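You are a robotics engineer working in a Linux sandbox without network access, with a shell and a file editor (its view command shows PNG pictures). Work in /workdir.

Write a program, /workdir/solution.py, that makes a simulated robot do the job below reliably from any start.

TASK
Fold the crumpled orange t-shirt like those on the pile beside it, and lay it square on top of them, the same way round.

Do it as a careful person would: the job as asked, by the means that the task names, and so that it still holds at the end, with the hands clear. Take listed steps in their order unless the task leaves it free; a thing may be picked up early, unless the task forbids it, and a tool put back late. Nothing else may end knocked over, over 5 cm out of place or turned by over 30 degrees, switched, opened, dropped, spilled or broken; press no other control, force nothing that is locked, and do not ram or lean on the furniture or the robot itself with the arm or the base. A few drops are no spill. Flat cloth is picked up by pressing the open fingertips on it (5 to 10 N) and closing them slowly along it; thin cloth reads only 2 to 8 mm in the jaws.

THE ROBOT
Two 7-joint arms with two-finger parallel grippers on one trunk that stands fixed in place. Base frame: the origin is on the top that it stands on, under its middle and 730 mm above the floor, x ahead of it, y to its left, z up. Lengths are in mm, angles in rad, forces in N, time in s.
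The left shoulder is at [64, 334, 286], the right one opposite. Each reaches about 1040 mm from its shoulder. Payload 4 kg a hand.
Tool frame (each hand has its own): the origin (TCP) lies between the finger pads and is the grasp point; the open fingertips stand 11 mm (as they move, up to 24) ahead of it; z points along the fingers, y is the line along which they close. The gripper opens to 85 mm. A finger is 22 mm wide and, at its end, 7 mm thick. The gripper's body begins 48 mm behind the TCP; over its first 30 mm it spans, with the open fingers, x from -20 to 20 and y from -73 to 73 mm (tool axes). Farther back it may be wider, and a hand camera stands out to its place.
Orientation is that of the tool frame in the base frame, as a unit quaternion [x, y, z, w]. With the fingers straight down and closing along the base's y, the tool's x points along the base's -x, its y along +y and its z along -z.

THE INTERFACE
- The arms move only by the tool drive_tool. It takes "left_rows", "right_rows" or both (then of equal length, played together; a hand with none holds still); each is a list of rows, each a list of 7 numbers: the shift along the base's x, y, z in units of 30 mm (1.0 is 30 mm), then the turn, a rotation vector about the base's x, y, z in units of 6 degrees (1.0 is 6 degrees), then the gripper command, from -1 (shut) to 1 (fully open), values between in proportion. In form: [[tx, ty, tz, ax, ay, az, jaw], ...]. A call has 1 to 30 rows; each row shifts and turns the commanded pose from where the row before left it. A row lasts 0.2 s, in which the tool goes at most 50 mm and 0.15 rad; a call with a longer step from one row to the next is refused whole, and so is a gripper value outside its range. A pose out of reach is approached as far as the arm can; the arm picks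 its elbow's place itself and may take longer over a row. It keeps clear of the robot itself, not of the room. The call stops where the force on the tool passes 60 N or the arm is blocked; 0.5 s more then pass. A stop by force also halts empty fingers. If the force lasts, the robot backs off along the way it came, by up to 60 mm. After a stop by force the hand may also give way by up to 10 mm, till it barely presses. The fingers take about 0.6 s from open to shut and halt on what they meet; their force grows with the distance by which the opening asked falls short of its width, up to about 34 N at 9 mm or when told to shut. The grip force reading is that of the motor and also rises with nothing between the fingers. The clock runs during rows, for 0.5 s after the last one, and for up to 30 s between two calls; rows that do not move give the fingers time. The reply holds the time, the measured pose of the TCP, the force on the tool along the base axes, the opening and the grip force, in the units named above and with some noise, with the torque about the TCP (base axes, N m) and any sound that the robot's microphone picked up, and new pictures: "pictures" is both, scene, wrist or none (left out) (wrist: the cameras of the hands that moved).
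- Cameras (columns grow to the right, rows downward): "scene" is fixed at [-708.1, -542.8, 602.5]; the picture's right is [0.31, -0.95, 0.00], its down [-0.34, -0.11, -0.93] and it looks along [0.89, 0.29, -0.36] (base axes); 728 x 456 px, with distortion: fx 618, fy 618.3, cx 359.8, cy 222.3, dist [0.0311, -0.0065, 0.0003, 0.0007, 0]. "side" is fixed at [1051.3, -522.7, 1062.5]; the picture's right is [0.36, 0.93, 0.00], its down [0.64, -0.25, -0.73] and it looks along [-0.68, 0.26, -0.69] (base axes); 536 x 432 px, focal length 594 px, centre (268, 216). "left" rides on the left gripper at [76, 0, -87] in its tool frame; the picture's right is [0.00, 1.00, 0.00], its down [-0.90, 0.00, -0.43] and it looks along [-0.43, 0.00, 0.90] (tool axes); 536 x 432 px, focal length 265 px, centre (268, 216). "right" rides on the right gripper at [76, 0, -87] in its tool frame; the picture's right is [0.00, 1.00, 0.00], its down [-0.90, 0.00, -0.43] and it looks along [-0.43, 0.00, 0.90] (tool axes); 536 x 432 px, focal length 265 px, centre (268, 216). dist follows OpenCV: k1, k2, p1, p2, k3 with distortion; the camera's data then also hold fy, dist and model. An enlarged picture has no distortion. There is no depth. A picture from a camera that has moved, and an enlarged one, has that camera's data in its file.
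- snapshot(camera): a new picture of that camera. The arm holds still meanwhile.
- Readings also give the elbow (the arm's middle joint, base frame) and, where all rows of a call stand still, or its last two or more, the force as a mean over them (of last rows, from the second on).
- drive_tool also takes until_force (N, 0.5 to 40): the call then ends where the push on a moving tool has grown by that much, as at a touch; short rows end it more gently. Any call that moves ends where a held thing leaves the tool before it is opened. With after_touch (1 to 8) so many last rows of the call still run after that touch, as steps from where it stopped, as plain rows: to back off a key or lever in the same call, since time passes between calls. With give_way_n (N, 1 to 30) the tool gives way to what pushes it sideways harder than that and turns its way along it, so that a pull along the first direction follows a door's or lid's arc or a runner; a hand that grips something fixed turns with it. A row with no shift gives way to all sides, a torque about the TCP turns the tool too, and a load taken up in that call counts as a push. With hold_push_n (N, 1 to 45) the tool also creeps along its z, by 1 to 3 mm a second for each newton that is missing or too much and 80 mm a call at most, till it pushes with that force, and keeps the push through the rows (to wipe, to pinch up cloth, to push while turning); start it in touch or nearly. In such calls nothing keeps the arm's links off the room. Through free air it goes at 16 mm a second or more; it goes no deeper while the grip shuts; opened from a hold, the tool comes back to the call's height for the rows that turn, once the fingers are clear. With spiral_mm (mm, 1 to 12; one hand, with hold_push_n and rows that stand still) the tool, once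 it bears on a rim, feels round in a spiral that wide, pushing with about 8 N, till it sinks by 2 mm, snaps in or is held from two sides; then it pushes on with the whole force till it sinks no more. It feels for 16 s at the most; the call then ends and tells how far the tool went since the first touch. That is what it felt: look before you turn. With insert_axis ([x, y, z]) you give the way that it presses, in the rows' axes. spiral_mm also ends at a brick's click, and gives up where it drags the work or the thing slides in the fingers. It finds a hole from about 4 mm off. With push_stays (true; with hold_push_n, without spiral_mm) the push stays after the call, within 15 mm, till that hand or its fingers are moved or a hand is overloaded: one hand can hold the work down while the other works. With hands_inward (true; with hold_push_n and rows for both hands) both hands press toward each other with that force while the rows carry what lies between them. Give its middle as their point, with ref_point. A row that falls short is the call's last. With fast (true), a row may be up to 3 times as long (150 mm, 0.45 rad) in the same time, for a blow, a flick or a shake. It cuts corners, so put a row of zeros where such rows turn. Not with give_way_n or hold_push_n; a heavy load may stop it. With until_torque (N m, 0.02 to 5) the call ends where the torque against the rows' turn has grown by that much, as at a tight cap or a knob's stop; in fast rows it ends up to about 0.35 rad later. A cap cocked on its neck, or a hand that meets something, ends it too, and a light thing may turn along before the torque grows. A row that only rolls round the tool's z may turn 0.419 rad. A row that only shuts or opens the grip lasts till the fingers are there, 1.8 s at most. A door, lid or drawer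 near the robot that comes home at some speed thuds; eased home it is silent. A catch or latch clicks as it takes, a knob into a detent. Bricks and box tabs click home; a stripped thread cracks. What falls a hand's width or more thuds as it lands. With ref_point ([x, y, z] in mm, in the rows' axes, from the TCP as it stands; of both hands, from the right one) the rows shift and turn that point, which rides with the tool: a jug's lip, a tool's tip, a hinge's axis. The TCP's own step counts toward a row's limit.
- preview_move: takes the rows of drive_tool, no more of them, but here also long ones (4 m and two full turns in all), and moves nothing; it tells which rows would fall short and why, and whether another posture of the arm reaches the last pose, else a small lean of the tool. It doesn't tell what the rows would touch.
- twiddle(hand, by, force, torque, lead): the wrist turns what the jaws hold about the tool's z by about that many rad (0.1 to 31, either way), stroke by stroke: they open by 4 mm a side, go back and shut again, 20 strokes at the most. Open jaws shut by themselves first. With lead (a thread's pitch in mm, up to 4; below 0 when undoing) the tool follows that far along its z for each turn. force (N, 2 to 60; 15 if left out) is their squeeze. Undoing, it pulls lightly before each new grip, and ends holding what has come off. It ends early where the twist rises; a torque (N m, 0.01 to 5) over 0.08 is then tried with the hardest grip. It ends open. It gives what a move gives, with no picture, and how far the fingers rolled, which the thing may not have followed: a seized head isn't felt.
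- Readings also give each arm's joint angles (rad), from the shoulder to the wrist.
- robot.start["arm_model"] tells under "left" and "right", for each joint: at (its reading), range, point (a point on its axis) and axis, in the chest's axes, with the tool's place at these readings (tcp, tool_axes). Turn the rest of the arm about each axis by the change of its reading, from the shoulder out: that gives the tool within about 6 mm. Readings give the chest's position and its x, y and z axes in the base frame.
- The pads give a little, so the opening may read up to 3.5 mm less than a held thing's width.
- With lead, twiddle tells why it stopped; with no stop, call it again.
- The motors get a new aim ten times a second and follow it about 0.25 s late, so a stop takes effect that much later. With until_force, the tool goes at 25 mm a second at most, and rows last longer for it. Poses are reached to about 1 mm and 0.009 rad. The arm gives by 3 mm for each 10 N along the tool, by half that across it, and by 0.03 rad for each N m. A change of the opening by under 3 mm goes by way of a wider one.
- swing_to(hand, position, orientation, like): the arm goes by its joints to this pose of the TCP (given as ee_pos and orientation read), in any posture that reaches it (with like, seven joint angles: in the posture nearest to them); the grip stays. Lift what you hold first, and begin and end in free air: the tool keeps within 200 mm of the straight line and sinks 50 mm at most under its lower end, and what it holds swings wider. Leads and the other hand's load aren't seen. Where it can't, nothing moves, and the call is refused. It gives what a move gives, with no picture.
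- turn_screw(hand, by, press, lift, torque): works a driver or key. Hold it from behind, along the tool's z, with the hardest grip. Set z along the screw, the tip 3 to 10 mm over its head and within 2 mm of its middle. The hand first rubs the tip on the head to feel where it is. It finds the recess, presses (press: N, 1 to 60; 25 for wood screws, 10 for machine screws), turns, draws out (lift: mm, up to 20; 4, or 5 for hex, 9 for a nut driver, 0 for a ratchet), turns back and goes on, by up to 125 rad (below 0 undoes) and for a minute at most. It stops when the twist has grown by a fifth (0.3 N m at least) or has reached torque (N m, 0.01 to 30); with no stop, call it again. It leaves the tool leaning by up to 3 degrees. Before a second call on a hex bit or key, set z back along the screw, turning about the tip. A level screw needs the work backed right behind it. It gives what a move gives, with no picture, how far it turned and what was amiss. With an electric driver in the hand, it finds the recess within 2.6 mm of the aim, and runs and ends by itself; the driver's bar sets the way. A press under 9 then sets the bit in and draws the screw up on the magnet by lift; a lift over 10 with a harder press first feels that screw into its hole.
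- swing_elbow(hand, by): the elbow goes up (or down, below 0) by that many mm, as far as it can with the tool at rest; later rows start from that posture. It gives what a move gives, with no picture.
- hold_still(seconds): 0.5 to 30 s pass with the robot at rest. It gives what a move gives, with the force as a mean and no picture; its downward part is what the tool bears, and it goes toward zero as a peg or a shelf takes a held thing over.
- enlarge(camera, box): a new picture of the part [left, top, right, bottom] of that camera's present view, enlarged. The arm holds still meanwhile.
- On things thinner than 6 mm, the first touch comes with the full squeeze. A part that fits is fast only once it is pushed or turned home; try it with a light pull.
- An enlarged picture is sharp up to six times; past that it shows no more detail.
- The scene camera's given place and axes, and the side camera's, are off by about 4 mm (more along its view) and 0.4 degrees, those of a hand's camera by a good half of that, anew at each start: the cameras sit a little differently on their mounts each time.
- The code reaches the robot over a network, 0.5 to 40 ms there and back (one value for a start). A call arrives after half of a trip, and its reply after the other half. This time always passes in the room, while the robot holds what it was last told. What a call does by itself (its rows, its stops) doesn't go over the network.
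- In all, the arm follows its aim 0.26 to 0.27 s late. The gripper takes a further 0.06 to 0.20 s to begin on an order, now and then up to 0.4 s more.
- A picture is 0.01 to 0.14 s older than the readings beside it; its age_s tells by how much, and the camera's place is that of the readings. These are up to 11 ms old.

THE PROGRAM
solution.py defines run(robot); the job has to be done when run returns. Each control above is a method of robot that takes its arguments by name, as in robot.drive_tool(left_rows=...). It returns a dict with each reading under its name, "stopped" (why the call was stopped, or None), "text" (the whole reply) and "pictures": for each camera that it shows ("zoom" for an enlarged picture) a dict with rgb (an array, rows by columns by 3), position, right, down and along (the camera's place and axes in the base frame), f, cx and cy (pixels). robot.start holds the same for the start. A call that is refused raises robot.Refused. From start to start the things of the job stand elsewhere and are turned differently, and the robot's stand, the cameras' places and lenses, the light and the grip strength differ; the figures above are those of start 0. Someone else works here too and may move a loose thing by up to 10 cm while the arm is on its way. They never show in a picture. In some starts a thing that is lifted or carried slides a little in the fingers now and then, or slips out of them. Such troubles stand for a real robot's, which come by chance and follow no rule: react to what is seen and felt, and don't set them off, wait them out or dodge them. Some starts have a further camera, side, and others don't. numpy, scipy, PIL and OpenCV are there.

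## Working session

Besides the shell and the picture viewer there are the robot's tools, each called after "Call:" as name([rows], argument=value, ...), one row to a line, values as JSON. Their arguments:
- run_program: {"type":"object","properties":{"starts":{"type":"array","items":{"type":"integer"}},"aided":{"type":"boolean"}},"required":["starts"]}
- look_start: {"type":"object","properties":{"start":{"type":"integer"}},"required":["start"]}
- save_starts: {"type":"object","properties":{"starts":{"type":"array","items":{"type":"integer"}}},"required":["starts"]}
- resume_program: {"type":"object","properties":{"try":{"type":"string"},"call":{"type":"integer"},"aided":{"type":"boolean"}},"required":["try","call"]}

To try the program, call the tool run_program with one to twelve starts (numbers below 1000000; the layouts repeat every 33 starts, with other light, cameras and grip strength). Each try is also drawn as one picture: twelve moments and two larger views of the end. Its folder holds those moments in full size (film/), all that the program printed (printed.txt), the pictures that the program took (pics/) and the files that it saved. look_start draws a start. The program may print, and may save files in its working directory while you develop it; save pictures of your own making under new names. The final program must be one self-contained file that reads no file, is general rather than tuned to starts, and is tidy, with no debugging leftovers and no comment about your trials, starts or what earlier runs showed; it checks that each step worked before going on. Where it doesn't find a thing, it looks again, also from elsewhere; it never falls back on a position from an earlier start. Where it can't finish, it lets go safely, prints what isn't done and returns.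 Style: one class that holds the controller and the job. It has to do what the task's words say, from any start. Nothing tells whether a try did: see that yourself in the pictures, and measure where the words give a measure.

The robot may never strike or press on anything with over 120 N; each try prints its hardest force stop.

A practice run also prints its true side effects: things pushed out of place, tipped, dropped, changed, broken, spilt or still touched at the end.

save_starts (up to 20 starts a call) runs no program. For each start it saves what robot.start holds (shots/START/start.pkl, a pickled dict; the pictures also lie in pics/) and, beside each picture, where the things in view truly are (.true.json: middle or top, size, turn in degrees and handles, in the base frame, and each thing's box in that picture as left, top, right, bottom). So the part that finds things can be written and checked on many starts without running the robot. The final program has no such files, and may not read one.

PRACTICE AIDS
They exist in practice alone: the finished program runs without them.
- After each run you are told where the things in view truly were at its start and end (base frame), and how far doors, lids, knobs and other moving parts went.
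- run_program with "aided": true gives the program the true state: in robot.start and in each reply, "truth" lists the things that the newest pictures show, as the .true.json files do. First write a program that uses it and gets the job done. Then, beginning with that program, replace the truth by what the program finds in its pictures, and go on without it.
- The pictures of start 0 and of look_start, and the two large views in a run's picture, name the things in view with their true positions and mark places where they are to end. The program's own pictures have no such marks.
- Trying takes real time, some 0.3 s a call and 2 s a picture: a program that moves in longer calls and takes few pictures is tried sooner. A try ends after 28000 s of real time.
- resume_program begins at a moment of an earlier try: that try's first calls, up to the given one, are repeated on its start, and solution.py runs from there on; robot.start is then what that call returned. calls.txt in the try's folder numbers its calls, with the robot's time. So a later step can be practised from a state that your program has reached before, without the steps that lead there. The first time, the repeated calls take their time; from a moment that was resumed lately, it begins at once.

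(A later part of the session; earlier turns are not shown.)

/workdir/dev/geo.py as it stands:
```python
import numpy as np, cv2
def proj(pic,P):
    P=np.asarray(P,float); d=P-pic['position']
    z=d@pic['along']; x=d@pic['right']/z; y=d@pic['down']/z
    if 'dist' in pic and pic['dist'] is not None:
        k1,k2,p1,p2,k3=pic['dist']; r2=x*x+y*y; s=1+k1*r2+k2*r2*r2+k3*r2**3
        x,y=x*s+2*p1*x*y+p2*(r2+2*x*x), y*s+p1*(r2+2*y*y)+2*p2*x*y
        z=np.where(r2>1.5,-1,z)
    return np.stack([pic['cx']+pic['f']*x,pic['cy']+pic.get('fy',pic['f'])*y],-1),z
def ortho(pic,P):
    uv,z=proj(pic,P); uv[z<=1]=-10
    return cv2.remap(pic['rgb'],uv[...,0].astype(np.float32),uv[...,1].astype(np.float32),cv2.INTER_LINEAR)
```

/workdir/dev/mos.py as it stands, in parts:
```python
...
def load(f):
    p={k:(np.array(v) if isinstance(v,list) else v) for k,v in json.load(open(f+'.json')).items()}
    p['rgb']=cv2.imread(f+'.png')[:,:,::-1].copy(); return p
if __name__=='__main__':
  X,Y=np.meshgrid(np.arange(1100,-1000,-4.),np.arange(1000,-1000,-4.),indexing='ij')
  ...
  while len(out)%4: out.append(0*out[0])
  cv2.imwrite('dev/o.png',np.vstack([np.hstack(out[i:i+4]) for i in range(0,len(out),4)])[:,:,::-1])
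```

```bash
cd /workdir; ls runs/007_start5/pics/*.png | xargs -n1 basename | tr '\n' ' '; cat > dev/lg.py <<'EOF'
import sys,re
for f in sys.argv[1:]:
    print('==',f)
    L=open(f).read().split('\n'); last={}; snap=False
    for l in L:
        if l.startswith('#'):
            snap='snapshot' in l or 'enlarge' in l
            if not snap: print(l[:110])
        elif 'TRUTH' in l:
            if snap: continue
            d=eval(l[l.index('{'):]); print('   T',' '.join('%d,%d,%d'%tuple(p) for p in d['own_corners']+[d['neck']]),d['lies_open'],d['top_z'])
        elif l.startswith(('     l ','     r ')):
            m=re.match(r'\s+(\w) (\[.*?\]) (\[.*?\]) err (\[.*?\]) (\S+) F(\[.*?\]) w(\S+) g(\S+)',l)
            if not m: continue
            s='%s %s e%s F%s w%s g%s'%(m[1],re.sub(r'[\s.]+',' ',m[2]),re.sub(r'\s+',' ',m[4]),m[6].replace(', ',' '),m[7],m[8])
            key=(tuple(round(float(v)/3) for v in m[2].strip('[]').split()),round(float(m[7])/2))
            if last.get(m[1])!=key or float(m[7])<15: print('  ',s)
            last[m[1]]=key
        elif l.strip() and not l.startswith('  '): print(l[:200])
        elif '!' in l: print(l[:200])
EOF
python3 dev/lg.py runs/007_start5/log.txt runs/007_start8/log.txt
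```

```text
000_left.png 000_right.png 000_scene.png 000_side.png 008_right.png 014_scene.png 015_side.png 016_left.png 016_right.png 018_scene.png 019_side.png 023_scene.png 024_side.png 025_left.png 025_right.png 027_scene.png 028_side.png 032_scene.png 033_side.png 034_left.png 034_right.png 036_scene.png 037_side.png 038_scene.png 039_side.png == runs/007_start5/log.txt
#1 [12 t=7.8] swing_to n=0 {}
   l [178 182 450 ] e[-278.1 123.6 83.1] F[0.3 0.0 -0.1] w85.1 g0.1
   r [ 466 -280 272 ] e[ 0. 0. -0.1] F[0.5 -0.1 0.8] w85.2 g0.0
   T 360,-68,6 392,-110,2 324,-123,1 493,-184,7 378,-179,2 0.2 81.0
#2 [26 t=12.7] swing_to n=0 {}
   l [-103 232 449 ] e[-281. 50.2 -0.9] F[-0.2 -0.1 0.4] w85.1 g0.1
   T 360,-68,6 392,-110,2 324,-123,1 493,-184,7 378,-179,2 0.2 81.0
#3 [29 t=14.6] drive_tool n=3 {'fast': True}
   l [-199 284 450 ] e[ 0.8 -0.8 0.1] F[0.2 -0.4 -1.0] w85.1 g0.2
   T 360,-68,6 392,-110,2 324,-123,1 493,-184,7 378,-179,2 0.2 81.0
#4 [42 t=22.0] swing_to n=0 {}
   r [ 333 -144 450 ] e[-133. 136.8 178.1] F[-0.2 0.7 0.0] w85.2 g0.0
   T 360,-68,6 392,-110,2 324,-123,1 493,-184,7 378,-179,2 0.2 81.0
#6 [231 t=29.7] drive_tool n=11 {'fast': True}
   r [ 478 -174 26 ] e[3. 1.9 5.1] F[-0.3 0.9 14.8] w4.2 g6.8
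   T 360,-68,6 392,-110,2 324,-123,1 497,-184,15 378,-180,2 0.2 80.0
#7 [388 t=33.3] drive_tool n=11 {'fast': True}
   r [ 165 -169 589 ] e[ 1.9 1.4 -0.7] F[0.3 0.2 0.1] w4.2 g7.0
   T 142,-203,184 210,-130,26 193,-220,78 178,-149,588 223,-138,334 0.1 588.0
#8 [569 t=38.5] swing_to n=0 {}
   r [-103 -232 590 ] e[-265.8 -61.7 -0.4] F[0.3 1.5 -0.3] w4.2 g6.8
   T -71,-267,185 -131,-218,22 -46,-225,77 -123,-219,589 -127,-176,331 0.11 589.0
SHOT gate 8
#11 [820 t=45.1] drive_tool n=29 {'pictures': 'wrist', 'fast': True}
   l [-200 159 472 ] e[-2.2 2.2 1.9] F[-0.3 0.6 -0.4] w85.1 g0.1
   r [-378 -299 300 ] e[2.2 0.8 0.4] F[0.2 0.2 0.3] w4.2 g6.2
   T -443,-196,6 -531,-18,2 -378,-65,1 -377,-278,292 -401,-198,79 0.26 294.0
SHOT trail 11
#14 [1000 t=50.0] drive_tool n=13 {'fast': True}
   l [-523 -38 28 ] e[-1. -2.1 7.1] F[2.5 0.0 11.6] w4.7 g34.5
   r [-378 -299 300 ] e[2.2 0.8 0.4] F[-0.4 0.9 0.1] w4.2 g6.6
   T -445,-195,6 -532,-26,1 -378,-65,1 -377,-278,292 -407,-193,83 0.25 294.0
#15 [1175 t=52.8] drive_tool n=10 {'fast': True}
   l [-640 260 412 ] e[-0.4 -1.6 1.5] F[-0.8 -4.2 -0.2] w4.3 g35.0
   r [-639 -258 413 ] e[1.2 3.5 2.8] F[-0.1 5.0 0.5] w4.2 g7.3
   T -623,68,220 -663,272,369 -684,107,83 -641,-236,405 -640,-144,183 0.15 407.0
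SHOT diagonal 15
#18 [1529 t=59.7] drive_tool n=24 {'pictures': 'wrist', 'fast': True}
   l [-197 157 471 ] e[ 0.5 -0.5 1. ] F[0.3 0.2 -0.2] w84.9 g0.0
   r [-198 -154 474 ] e[-0.8 2.8 4.1] F[0.0 0.1 -0.3] w85.1 g0.1
   T -364,42,2 -201,224,4 -519,89,7 -181,-288,12 -419,-176,2 0.61 32.0
SHOT diagonal down 18
half span 151.84371247636233
#21 [1879 t=68.2] drive_tool n=12 {'fast': True}
   l [-472 -14 26 ] e[-3.3 -0.9 5.4] F[-0.2 0.7 9.8] w4.9 g4.6
   r [-273 -233 26 ] e[-1.4 0.6 5.4] F[0.3 0.9 10.9] w4.8 g5.3
   T -365,42,2 -201,224,4 -528,80,8 -182,-295,1 -418,-178,2 0.6 29.0
#22 [2094 t=72.7] drive_tool n=14 {'fast': True}
   l [-679 153 490 ] e[1.4 1.3 1.6] F[0.0 -1.3 0.1] w2.9 g35.2
   r [-680 -151 490 ] e[0.3 0.8 1.8] F[-0.5 0.1 -0.1] w3.5 g35.2
   T -669,-133,89 -651,164,88 -697,212,396 -701,-202,380 -724,-7,434 0.16 491.0
SHOT shoulders 22
#25 [2362 t=79.6] drive_tool n=26 {'pictures': 'wrist', 'fast': True}
   l [-200 156 473 ] e[-2.4 -1. 3. ] F[-0.5 0.2 -0.2] w85.0 g0.0
   r [-196 -155 473 ] e[1.5 2.5 2.8] F[-0.5 1.4 0.2] w85.3 g0.0
   T -541,-135,3 -542,163,2 -223,245,21 -238,-215,1 -228,-5,6 0.75 39.0
SHOT flat 25
Traceback (most recent call last):
TypeError: Robot.__getattr__.<locals>.call() takes 0 positional arguments but 1 was given
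SHOT mishap 27
== runs/007_start8/log.txt
#1 [12 t=7.6] swing_to n=0 {}
   l [178 182 450 ] e[-274. 99.4 188. ] F[0.2 -0.8 -0.3] w85.4 g0.1
   r [ 457 -294 345 ] e[ 0. 0. -0.1] F[-0.5 -0.6 0.0] w85.1 g0.1
   T 367,-19,6 398,-62,2 330,-73,1 498,-137,7 383,-130,2 0.2 80.0
#2 [26 t=12.4] swing_to n=0 {}
   l [-103 232 450 ] e[-281.5 50.7 0. ] F[-0.4 0.2 -0.3] w85.4 g0.2
   T 367,-19,6 398,-62,2 330,-73,1 498,-137,7 383,-130,2 0.2 80.0
#3 [28 t=13.7] drive_tool n=3 {'fast': True}
   l [-200 285 451 ] e[-0.1 -0.4 0.8] F[0.3 -0.3 -0.2] w85.4 g0.2
   T 367,-19,6 398,-62,2 330,-73,1 498,-137,7 383,-130,2 0.2 80.0
#4 [40 t=21.6] swing_to n=0 {}
   r [ 332 -144 450 ] e[-124.8 150. 104.4] F[-0.5 -0.2 0.7] w85.1 g0.0
   T 367,-19,6 398,-62,2 330,-73,1 498,-137,7 383,-130,2 0.2 80.0
#6 [76 t=24.0] drive_tool n=9 {'fast': True}
   r [ 479 -130 24 ] e[-0.3 -1.2 0.2] F[-1.1 -1.0 4.9] w42.2 g0.1
   T 367,-19,6 398,-62,2 330,-73,1 499,-137,5 383,-130,2 0.2 80.0
#7 [143 t=25.7] drive_tool n=1 {'hold_push_n': 7}
   r [ 480 -129 26 ] e[0.8 0.1 2.4] F[0.5 1.6 6.3] w3.3 g27.6
   T 367,-19,6 398,-62,2 330,-73,1 500,-138,14 383,-131,2 0.2 81.0
#8 [263 t=28.4] drive_tool n=11 {'fast': True}
   r [ 158 -173 587 ] e[-4.2 -3.1 -3.3] F[0.2 0.4 -1.0] w3.3 g28.0
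   T 74,-232,192 82,-163,23 133,-256,80 173,-152,583 174,-144,324 0.13 583.0
#9 [441 t=33.6] swing_to n=0 {}
   r [-103 -233 590 ] e[-2.656e+02 -6.260e+01 -2.000e-01] F[0.8 -0.9 0.1] w3.3 g28.2
   T -62,-282,187 -143,-252,23 -57,-210,79 -123,-220,587 -147,-207,332 0.11 587.0
SHOT gate 9
#12 [691 t=40.0] drive_tool n=29 {'pictures': 'wrist', 'fast': True}
   l [-197 159 471 ] e[0.3 1.6 1.1] F[-0.2 -0.3 -0.4] w85.4 g0.1
   r [-381 -300 299 ] e[-1. 0. -1.2] F[-0.2 0.7 0.3] w3.3 g28.1
   T -409,-204,10 -523,-43,1 -385,-57,4 -380,-279,287 -441,-242,66 0.26 292.0
SHOT trail 12
#15 [823 t=43.1] drive_tool n=11 {'fast': True}
   l [-514 -60 26 ] e[-1. 0.1 2. ] F[-0.9 0.5 2.7] w41.9 g0.4
   r [-381 -300 299 ] e[-1.1 -0.1 -1.1] F[-0.2 -0.2 0.5] w3.3 g27.6
   T -409,-204,10 -522,-43,1 -385,-57,4 -380,-279,287 -441,-242,66 0.26 292.0
#16 [1118 t=48.7] drive_tool n=1 {'hold_push_n': 7}
   l [-516 -62 28 ] e[-2.7 -1.2 4. ] F[0.8 -0.1 7.5] w7.2 g8.8
   r [-381 -300 299 ] e[-1.1 -0.1 -1. ] F[0.4 0.3 -0.4] w3.3 g27.7
   T -409,-204,10 -526,-47,9 -385,-57,4 -380,-279,287 -441,-241,67 0.25 292.0
#17 [1329 t=51.3] drive_tool n=10 {'fast': True}
   l [-638 262 404 ] e[ 1.7 0.3 -6.3] F[0.1 -6.4 -1.7] w7.0 g7.2
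   r [-638 -257 410 ] e[1.5 4.6 0. ] F[0.2 5.3 -0.4] w3.3 g28.2
   T -602,100,282 -648,279,385 -695,90,71 -643,-235,400 -657,-163,173 0.2 407.0
SHOT diagonal 17
#20 [1647 t=58.2] drive_tool n=24 {'pictures': 'wrist', 'fast': True}
   l [-198 161 464 ] e[-0.3 3.9 -6.5] F[0.1 -0.2 0.4] w85.0 g0.1
   r [-199 -154 473 ] e[-1.6 2.6 2.8] F[0.8 -0.7 0.0] w85.4 g0.0
   T -285,74,1 -196,266,9 -516,89,7 -173,-257,1 -421,-172,2 0.69 30.0
SHOT diagonal down 20
half span 145.50444558926927
#23 [1682 t=61.2] drive_tool n=10 {'fast': True}
   l [-467 -12 24 ] e[ 1.1 -0.2 0.2] F[2.3 0.5 8.9] w42.6 g1.1
   r [-270 -213 25 ] e[-1.7 -0.4 1.1] F[0.6 1.0 0.7] w41.8 g0.4
   T -285,74,1 -196,266,9 -517,89,7 -173,-257,1 -422,-173,2 0.69 30.0
#24 [1975 t=66.8] drive_tool n=1 {'hold_push_n': 7}
   l [-467 -12 26 ] e[0.9 0. 2.5] F[1.0 0.1 8.1] w5.2 g4.7
   r [-272 -212 27 ] e[-2.8 0.4 2.7] F[0.1 -0.3 6.3] w5.2 g6.0
   T -291,66,2 -202,258,9 -528,80,7 -176,-270,1 -424,-175,2 0.66 32.0
#25 [2187 t=70.5] drive_tool n=14 {'fast': True}
   l [-679 148 484 ] e[ 1.1 2.2 -3.8] F[0.9 -0.9 0.2] w3.2 g28.1
   r [-677 -145 484 ] e[ 3.3 0.2 -3.5] F[-0.1 -0.2 0.0] w4.8 g4.2
   T -728,-157,122 -736,131,85 -711,214,399 -707,-219,380 -725,-2,418 0.17 486.0
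SHOT shoulders 25
#28 [2490 t=77.1] drive_tool n=26 {'pictures': 'wrist', 'fast': True}
   l [-198 160 464 ] e[-0.8 2.4 -5.7] F[-0.2 0.1 -0.2] w84.7 g0.1
   r [-194 -160 467 ] e[ 2.9 -3.2 -3. ] F[-0.6 -0.2 -0.4] w85.3 g0.0
   T -510,-148,2 -544,154,8 -244,202,13 -240,-252,15 -249,-2,6 0.68 33.0
SHOT flat 28
Traceback (most recent call last):
TypeError: Robot.__getattr__.<locals>.call() takes 0 positional arguments but 1 was given
SHOT mishap 30
```

```bash
cd /workdir; cat > dev/pin.py <<'EOF'
import sys,re
for f in sys.argv[1:]:
    out=[];t0=0;head=''
    for l in open(f).read().split('\n'):
        m=re.match(r'#(\d+) \[(\d+) t=(\S+)\] (\w+) n=(\d+)(.*)',l)
        if m: head='#%s %.1f/%s%s'%(m[1],float(m[3])-t0,m[5],'H' if 'hold' in m[6] else ''); t0=float(m[3]); out.append(' | '+head); continue
        if l.startswith('#'): continue
        m=re.match(r'\s+(\w) \[(.*?)\] .* F\[(.*?)\] w(\S+) g(\S+)',l)
        if m and float(m[4])<20: out[-1]+=' %s:%s/%.0f'%(m[1],m[4],float(m[5]))+('(z%.0f F%.0f)'%(float(m[2].split()[2]),float(m[3].split(',')[2])) if float(m[2].split()[2])<40 else '')
        if '! stopped' in l: out[-1]+=' STOP'
    print(f[5:16],''.join(o for o in out if ':' in o or 'STOP' in o))
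EOF
python3 dev/pin.py runs/007*/log.txt; grep -h '!' runs/007*/log.txt | sort | uniq -c | sort -rn | cut -c1-250
```

```text
007_start10  | #6 3.5/11 r:3.1/23(z26 F11) | #7 3.6/11 r:3.1/23 | #8 5.2/0 r:3.1/23 | #11 7.1/29 r:3.1/23 | #14 4.7/13 l:6.6/18(z29 F12) r:3.1/23 | #15 2.6/10 l:5.7/16 r:3.5/23 | #21 8.2/13 l:7.2/4(z26 F9) r:5.4/3(z26 F12) | #22 4.2/16 l:3.1/22 r:4.7/3
007_start12  | #7 1.6/1H r:3.2/45(z26 F7) | #8 3.5/11 r:3.2/45 | #9 5.9/0 r:3.2/45 | #12 6.4/29 r:3.2/45 | #15 3.2/11 r:3.2/45 | #16 2.1/1H l:4.2/45(z27 F8) r:3.2/45 | #17 2.6/10 l:4.2/45 r:3.2/44 | #24 5.6/1H l:5.2/5(z26 F8) r:7.7/13(z29 F6) | #25 3.7/14 l:3.6/45 r:7.2/10
007_start14  | #6 3.2/11 r:3.3/40(z26 F9) | #7 3.5/11 r:3.3/39 | #8 5.2/0 r:3.3/40 | #11 7.2/29 r:3.3/40 | #14 5.0/13 l:7.0/27(z28 F5) r:3.3/40 | #15 2.8/10 l:6.4/24 r:3.3/40 | #21 8.5/12 l:4.7/7(z26 F7) r:7.2/17(z27 F18) | #22 3.9/14 l:4.4/6 r:6.4/13
007_start16  | #7 1.8/1H r:2.9/37(z26 F7) | #8 2.8/11 r:2.9/38 | #9 5.2/0 r:2.9/36 | #12 6.4/29 r:2.9/37 | #15 3.2/11 r:2.9/37 | #16 5.5/1H l:4.5/8(z28 F7) r:2.9/36 | #17 2.6/10 l:4.1/6 r:2.9/37 | #24 5.5/1H l:4.7/6(z27 F9) r:4.9/6(z27 F7) | #25 4.1/16 l:4.7/7 r:4.2/6
007_start20  | #7 1.7/1H r:3.1/24(z26 F7) | #8 2.7/11 r:3.1/24 | #9 5.2/0 r:3.1/24 | #12 6.5/29 r:3.1/24 | #15 3.1/11 r:3.1/24 | #16 5.6/1H l:7.7/8(z30 F7) r:3.1/24 | #17 2.7/10 l:6.2/6 r:3.1/24 | #20 1.3/24 l:0.0/20 r:3.1/24 STOP
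007_start28  | #6 3.7/11 r:3.4/27(z26 F13) | #7 2.8/11 r:3.4/27 | #8 5.1/0 r:3.6/27 | #11 6.4/29 r:3.0/27 | #14 8.5/13 l:8.4/7(z30 F10) r:3.0/26 | #15 2.3/10 l:0.2/22 r:3.0/27 STOP
007_start31  | #7 1.3/1H r:3.4/27(z26 F8) | #8 3.5/11 r:3.4/28 | #9 6.1/0 r:3.4/28 | #12 6.4/29 r:3.4/28 | #15 2.9/10 r:3.4/28 | #16 5.6/1H l:4.8/3(z27 F6) r:3.4/27 | #17 2.6/10 l:3.6/28 r:3.4/27 | #24 5.6/1H l:4.7/4(z26 F7) r:6.0/5(z26 F6) | #25 3.5/14 l:3.1/28 r:3.7/29
007_start32  | #8 1.6/1H l:3.4/36(z26 F8) | #9 3.8/12 l:3.4/36 | #10 5.9/0 l:2.8/36 | #13 6.4/29 l:2.8/36 | #16 3.0/10 l:2.8/36 | #17 5.5/1H l:2.8/36 r:4.4/11(z27 F8) | #18 2.5/9 l:2.8/36 r:4.0/10 | #25 5.6/1H l:4.7/4(z26 F7) r:3.6/12(z26 F7) | #26 3.5/12 l:3.5/36 r:3.6/12
007_start4/  | #7 1.2/1H r:3.3/40(z26 F7) | #8 2.9/11 r:3.3/41 | #9 5.3/0 r:3.3/40 | #12 6.5/29 r:3.3/40 | #15 3.1/11 r:3.3/41 | #16 5.6/1H l:6.3/8(z29 F7) r:3.3/41 | #17 3.2/10 l:0.1/33 r:3.3/40 STOP
007_start5/  | #6 7.7/11 r:4.2/7(z26 F15) | #7 3.6/11 r:4.2/7 | #8 5.2/0 r:4.2/7 | #11 6.6/29 r:4.2/6 | #14 4.9/13 l:4.7/34(z28 F12) r:4.2/7 | #15 2.8/10 l:4.3/35 r:4.2/7 | #21 8.5/12 l:4.9/5(z26 F10) r:4.8/5(z26 F11) | #22 4.5/14 l:2.9/35 r:3.5/35
007_start8/  | #7 1.7/1H r:3.3/28(z26 F6) | #8 2.7/11 r:3.3/28 | #9 5.2/0 r:3.3/28 | #12 6.4/29 r:3.3/28 | #15 3.1/11 r:3.3/28 | #16 5.6/1H l:7.2/9(z28 F8) r:3.3/28 | #17 2.6/10 l:7.0/7 r:3.3/28 | #24 5.6/1H l:5.2/5(z26 F8) r:5.2/6(z27 F6) | #25 3.7/14 l:3.2/28 r:4.8/4
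007_start9/  | #6 3.7/11 r:3.4/26(z26 F5) | #7 2.9/11 r:3.4/27 | #8 5.3/0 r:3.4/27 | #11 6.4/29 r:3.4/27 | #14 4.7/13 l:8.1/22(z27 F11) r:3.4/27 | #15 2.6/10 l:7.6/20 r:3.4/27 | #21 8.5/13 l:5.7/4(z26 F11) r:6.2/4(z26 F11) | #22 3.7/15 l:3.2/27 r:3.6/27
      2      ! stopped in row 10 (left hand): the held thing left the tool; the commanded pose is now the measured one
      1      ! stopped in row 4 (left hand): the held thing left the tool; the commanded pose is now the measured one
```

```bash
cd /workdir; cat > dev/sh.py <<'EOF'
# top views of the table from the wrist pictures: sh.py out x0 x1 y0 y1 scale cols files
import sys,numpy as np,cv2,json
sys.path.insert(0,'dev')
from mos import load,ortho,proj
def top(files,x0=-50,x1=-680,y0=370,y1=-370,sc=1.5,z=6):
    X,Y=np.meshgrid(np.arange(x0,x1,-sc),np.arange(y0,y1,-sc),indexing='ij'); P=np.dstack([X,Y,0*X+z]); A=0;W=1e-9
    for f in files:
        p=load(f[:-4]); uv,d=proj(p,P)
        ok=(d>1)&(uv[...,0]>0)&(uv[...,0]<535)&(uv[...,1]>0)&((uv[...,1]<252)|((abs(uv[...,0]-268)<85)&(uv[...,1]<370)))
        w=ok*(300/np.linalg.norm(P-p['position'],axis=-1))**30; A=A+ortho(p,P)*w[...,None]; W=W+w*1e9/1e9
    W=np.where(W>1.0001e-9,W-1e-9,1) ; return np.clip(A/W[...,None],0,255).astype(np.uint8)
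def top(files,x0=-50,x1=-680,y0=370,y1=-370,sc=1.5,z=6):
    X,Y=np.meshgrid(np.arange(x0,x1,-sc),np.arange(y0,y1,-sc),indexing='ij'); P=np.dstack([X,Y,0*X+z]); A=np.zeros(P.shape,np.uint8); B=np.full(X.shape,1e9)
    for f in files:
        p=load(f[:-4]); uv,d=proj(p,P)
        ok=(d>1)&(uv[...,0]>0)&(uv[...,0]<535)&(uv[...,1]>0)&((uv[...,1]<252)|((abs(uv[...,0]-268)<85)&(uv[...,1]<370)))
        r=np.where(ok,np.linalg.norm(P-p['position'],axis=-1),2e9); m=r<B; A[m]=ortho(p,P)[m]; B[m]=r[m]
    return A
def sheet(tiles,cols,out='dev/o.png'):
    while len(tiles)%cols: tiles.append(0*tiles[0])
    cv2.imwrite(out,np.vstack([np.hstack(tiles[i:i+cols]) for i in range(0,len(tiles),cols)])[:,:,::-1])
def shots(run):
    """tag -> wrist pictures and truth just before the SHOT note"""
    import glob,re
    pics=sorted(glob.glob(run+'/pics/*.png'))[4 if glob.glob(run+'/pics/000_side.png') else 3:]; groups={}
    for f in pics: groups.setdefault(f.split('/')[-1][:3],[]).append(f)
    wr=[[f for f in g if 'left' in f or 'right' in f] for g in groups.values()]; wr=[w for w in wr if w]
    res=[];cur=None;truth=None;k=0
    for l in open(run+'/log.txt'):
        if 'TRUTH' in l: truth=eval(l[l.index('{'):])
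        if l.startswith('#') and ("'camera': 'left'" in l or "'camera': 'right'" in l): k+=1
        if l.startswith('#') and 'pictures' in l: pend=True; cur=l
        if l.startswith('SHOT') and cur: res.append((l[5:].strip(),truth)); cur=None
    return wr,res
if __name__=='__main__':
    import glob
    tiles=[]
    for run in sorted(glob.glob(sys.argv[1])):
        wr,res=shots(run)
        for i in map(int,sys.argv[2].split(',')):
            if i>=len(wr): continue
            a=top(wr[i],sc=float(sys.argv[4])); cv2.putText(a,run[5:]+' '+str(i),(4,16),0,.55,(0,255,0),1); tiles.append(a)
    sheet(tiles,int(sys.argv[3]))
EOF
python3 dev/sh.py 'runs/007*' 2,3 6 2
```

```text
(no output)
```

View /workdir/dev/o.png

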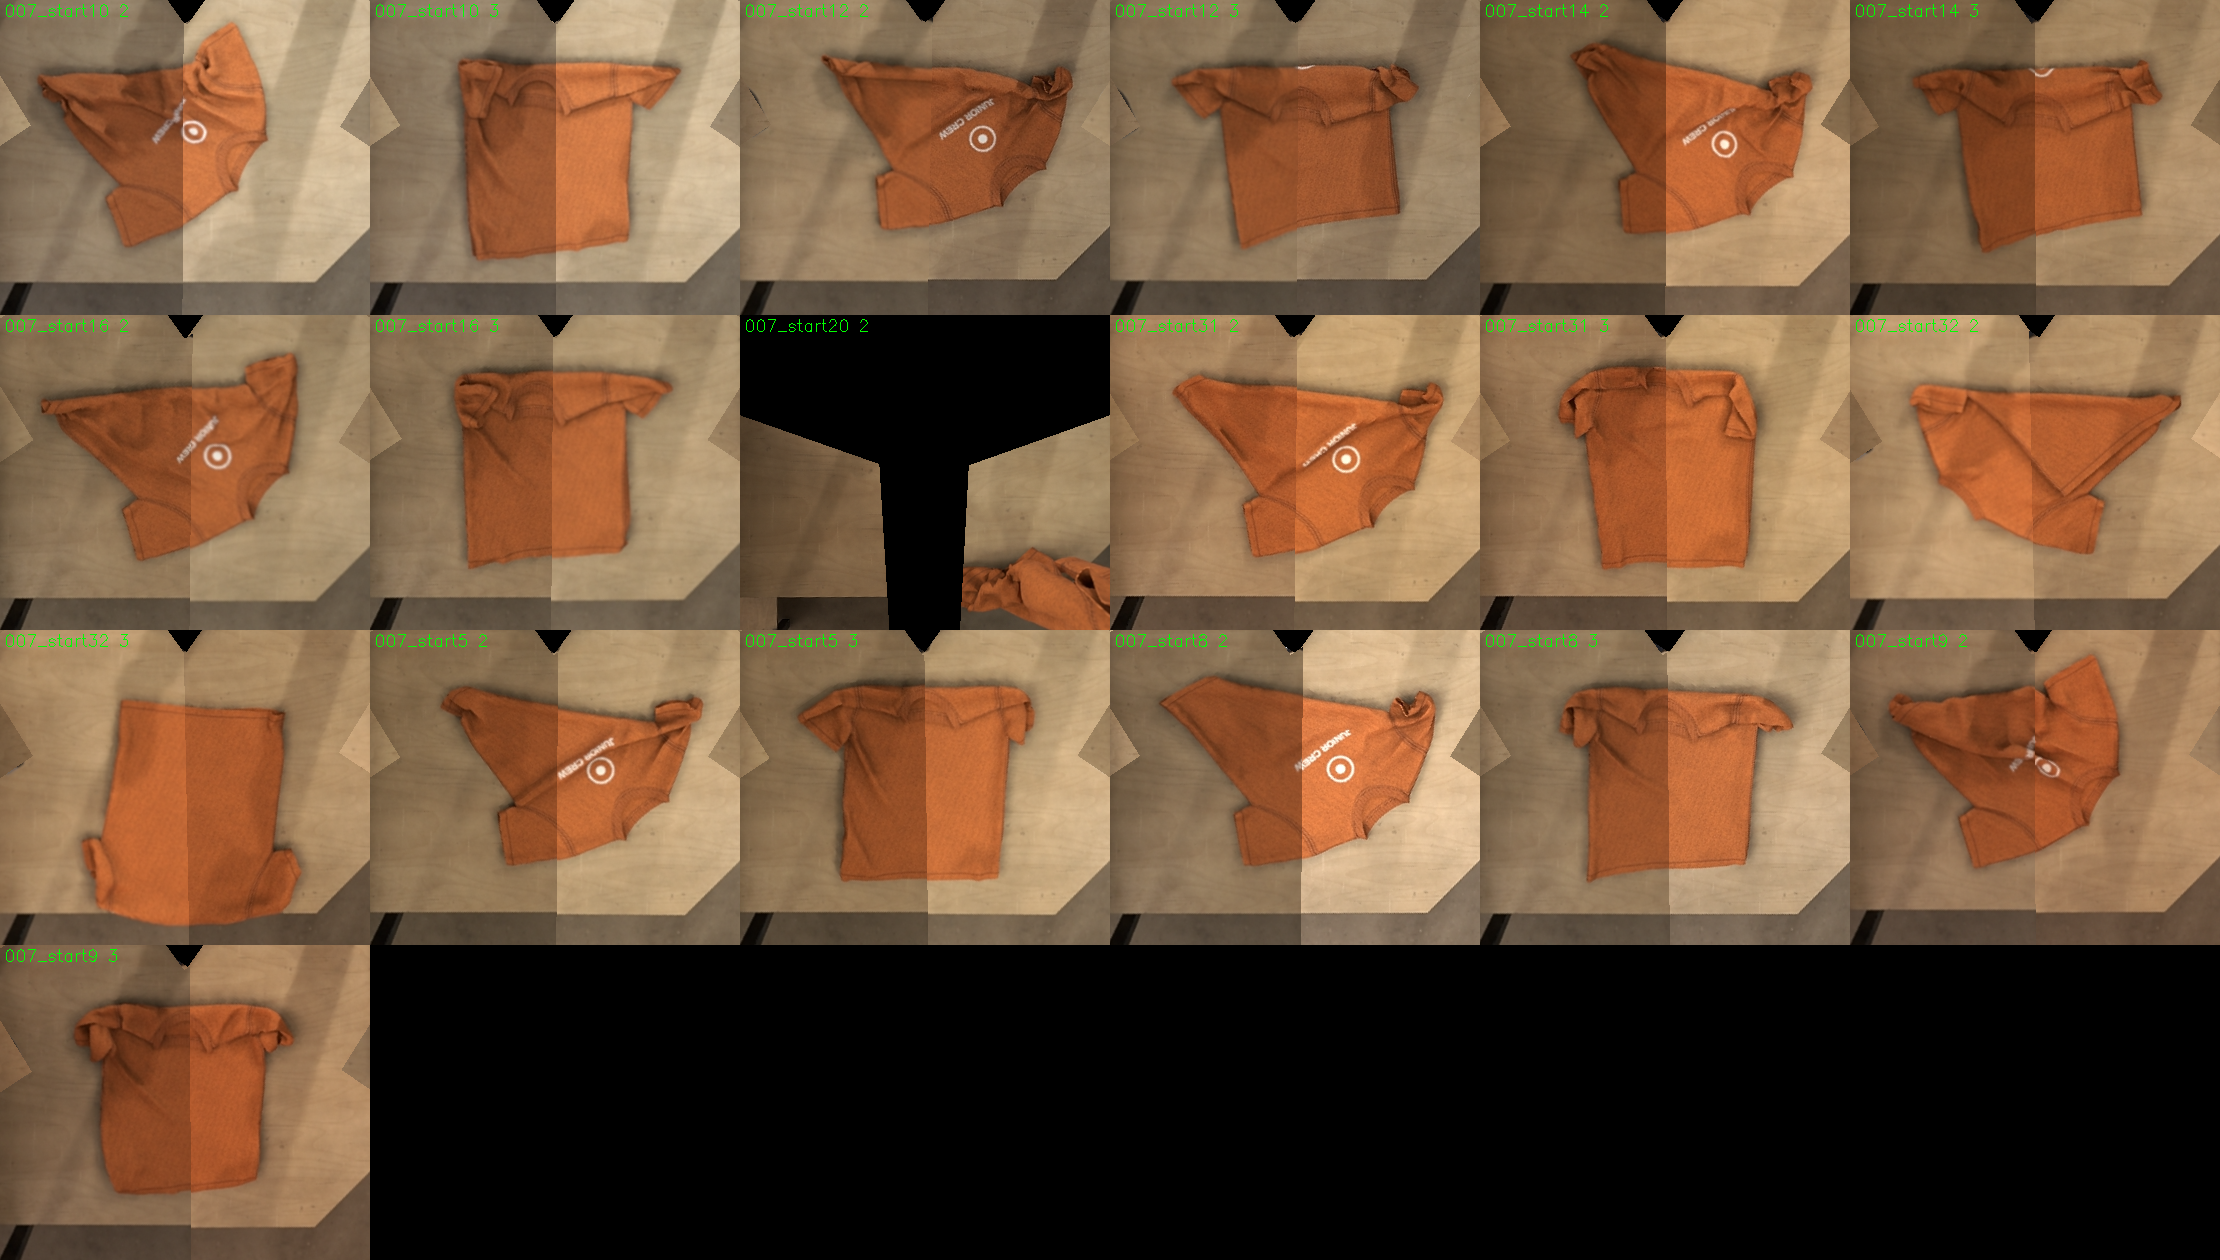

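```bash
cd /workdir; cat > dev/v1.py <<'EOF'
from sh import *
import glob
tiles=[]
for s,i,cam in ((16,2,1),(8,2,0),(32,2,0),(32,3,0)):
    wr,res=shots(f'runs/007_start{s}'); a=top([wr[i][cam]],x0=-80,x1=-680,y0=330,y1=-330,sc=.75,z=5)
    t=res[i-1][1]
    for p in t['own_corners']+[t['neck']]: cv2.circle(a,(int((330-p[1])/.75),int((-80-p[0])/.75)),4,(0,255,0),1)
    for x in range(-100,-680,-100): cv2.line(a,(0,int((-80-x)/.75)),(880,int((-80-x)/.75)),(0,90,255),1)
    for y in range(-300,330,100): cv2.line(a,(int((330-y)/.75),0),(int((330-y)/.75),800),(0,90,255),1)
    print(s,res[i-1][0],t['own_corners'],t['neck']); tiles.append(a)
sheet(tiles,2)
EOF
python3 dev/v1.py
```

```text
16 diagonal down 20 [[-336.0, 67.0, 5.0], [-233.0, 286.0, 9.0], [-539.0, 86.0, 6.0], [-127.0, -220.0, 5.0]] [-399.0, -163.0, 2.0]
8 diagonal down 20 [[-285.0, 74.0, 1.0], [-196.0, 266.0, 9.0], [-516.0, 89.0, 7.0], [-173.0, -257.0, 1.0]] [-421.0, -172.0, 2.0]
32 diagonal down 21 [[-406.0, -59.0, 17.0], [-236.0, -283.0, 11.0], [-524.0, -102.0, 4.0], [-218.0, 254.0, 19.0]] [-415.0, 154.0, 2.0]
32 flat 29 [[-187.0, 132.0, 2.0], [-213.0, -197.0, 11.0], [-563.0, -186.0, 1.0], [-542.0, 191.0, 1.0]] [-630.0, 20.0, -15.0]
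```

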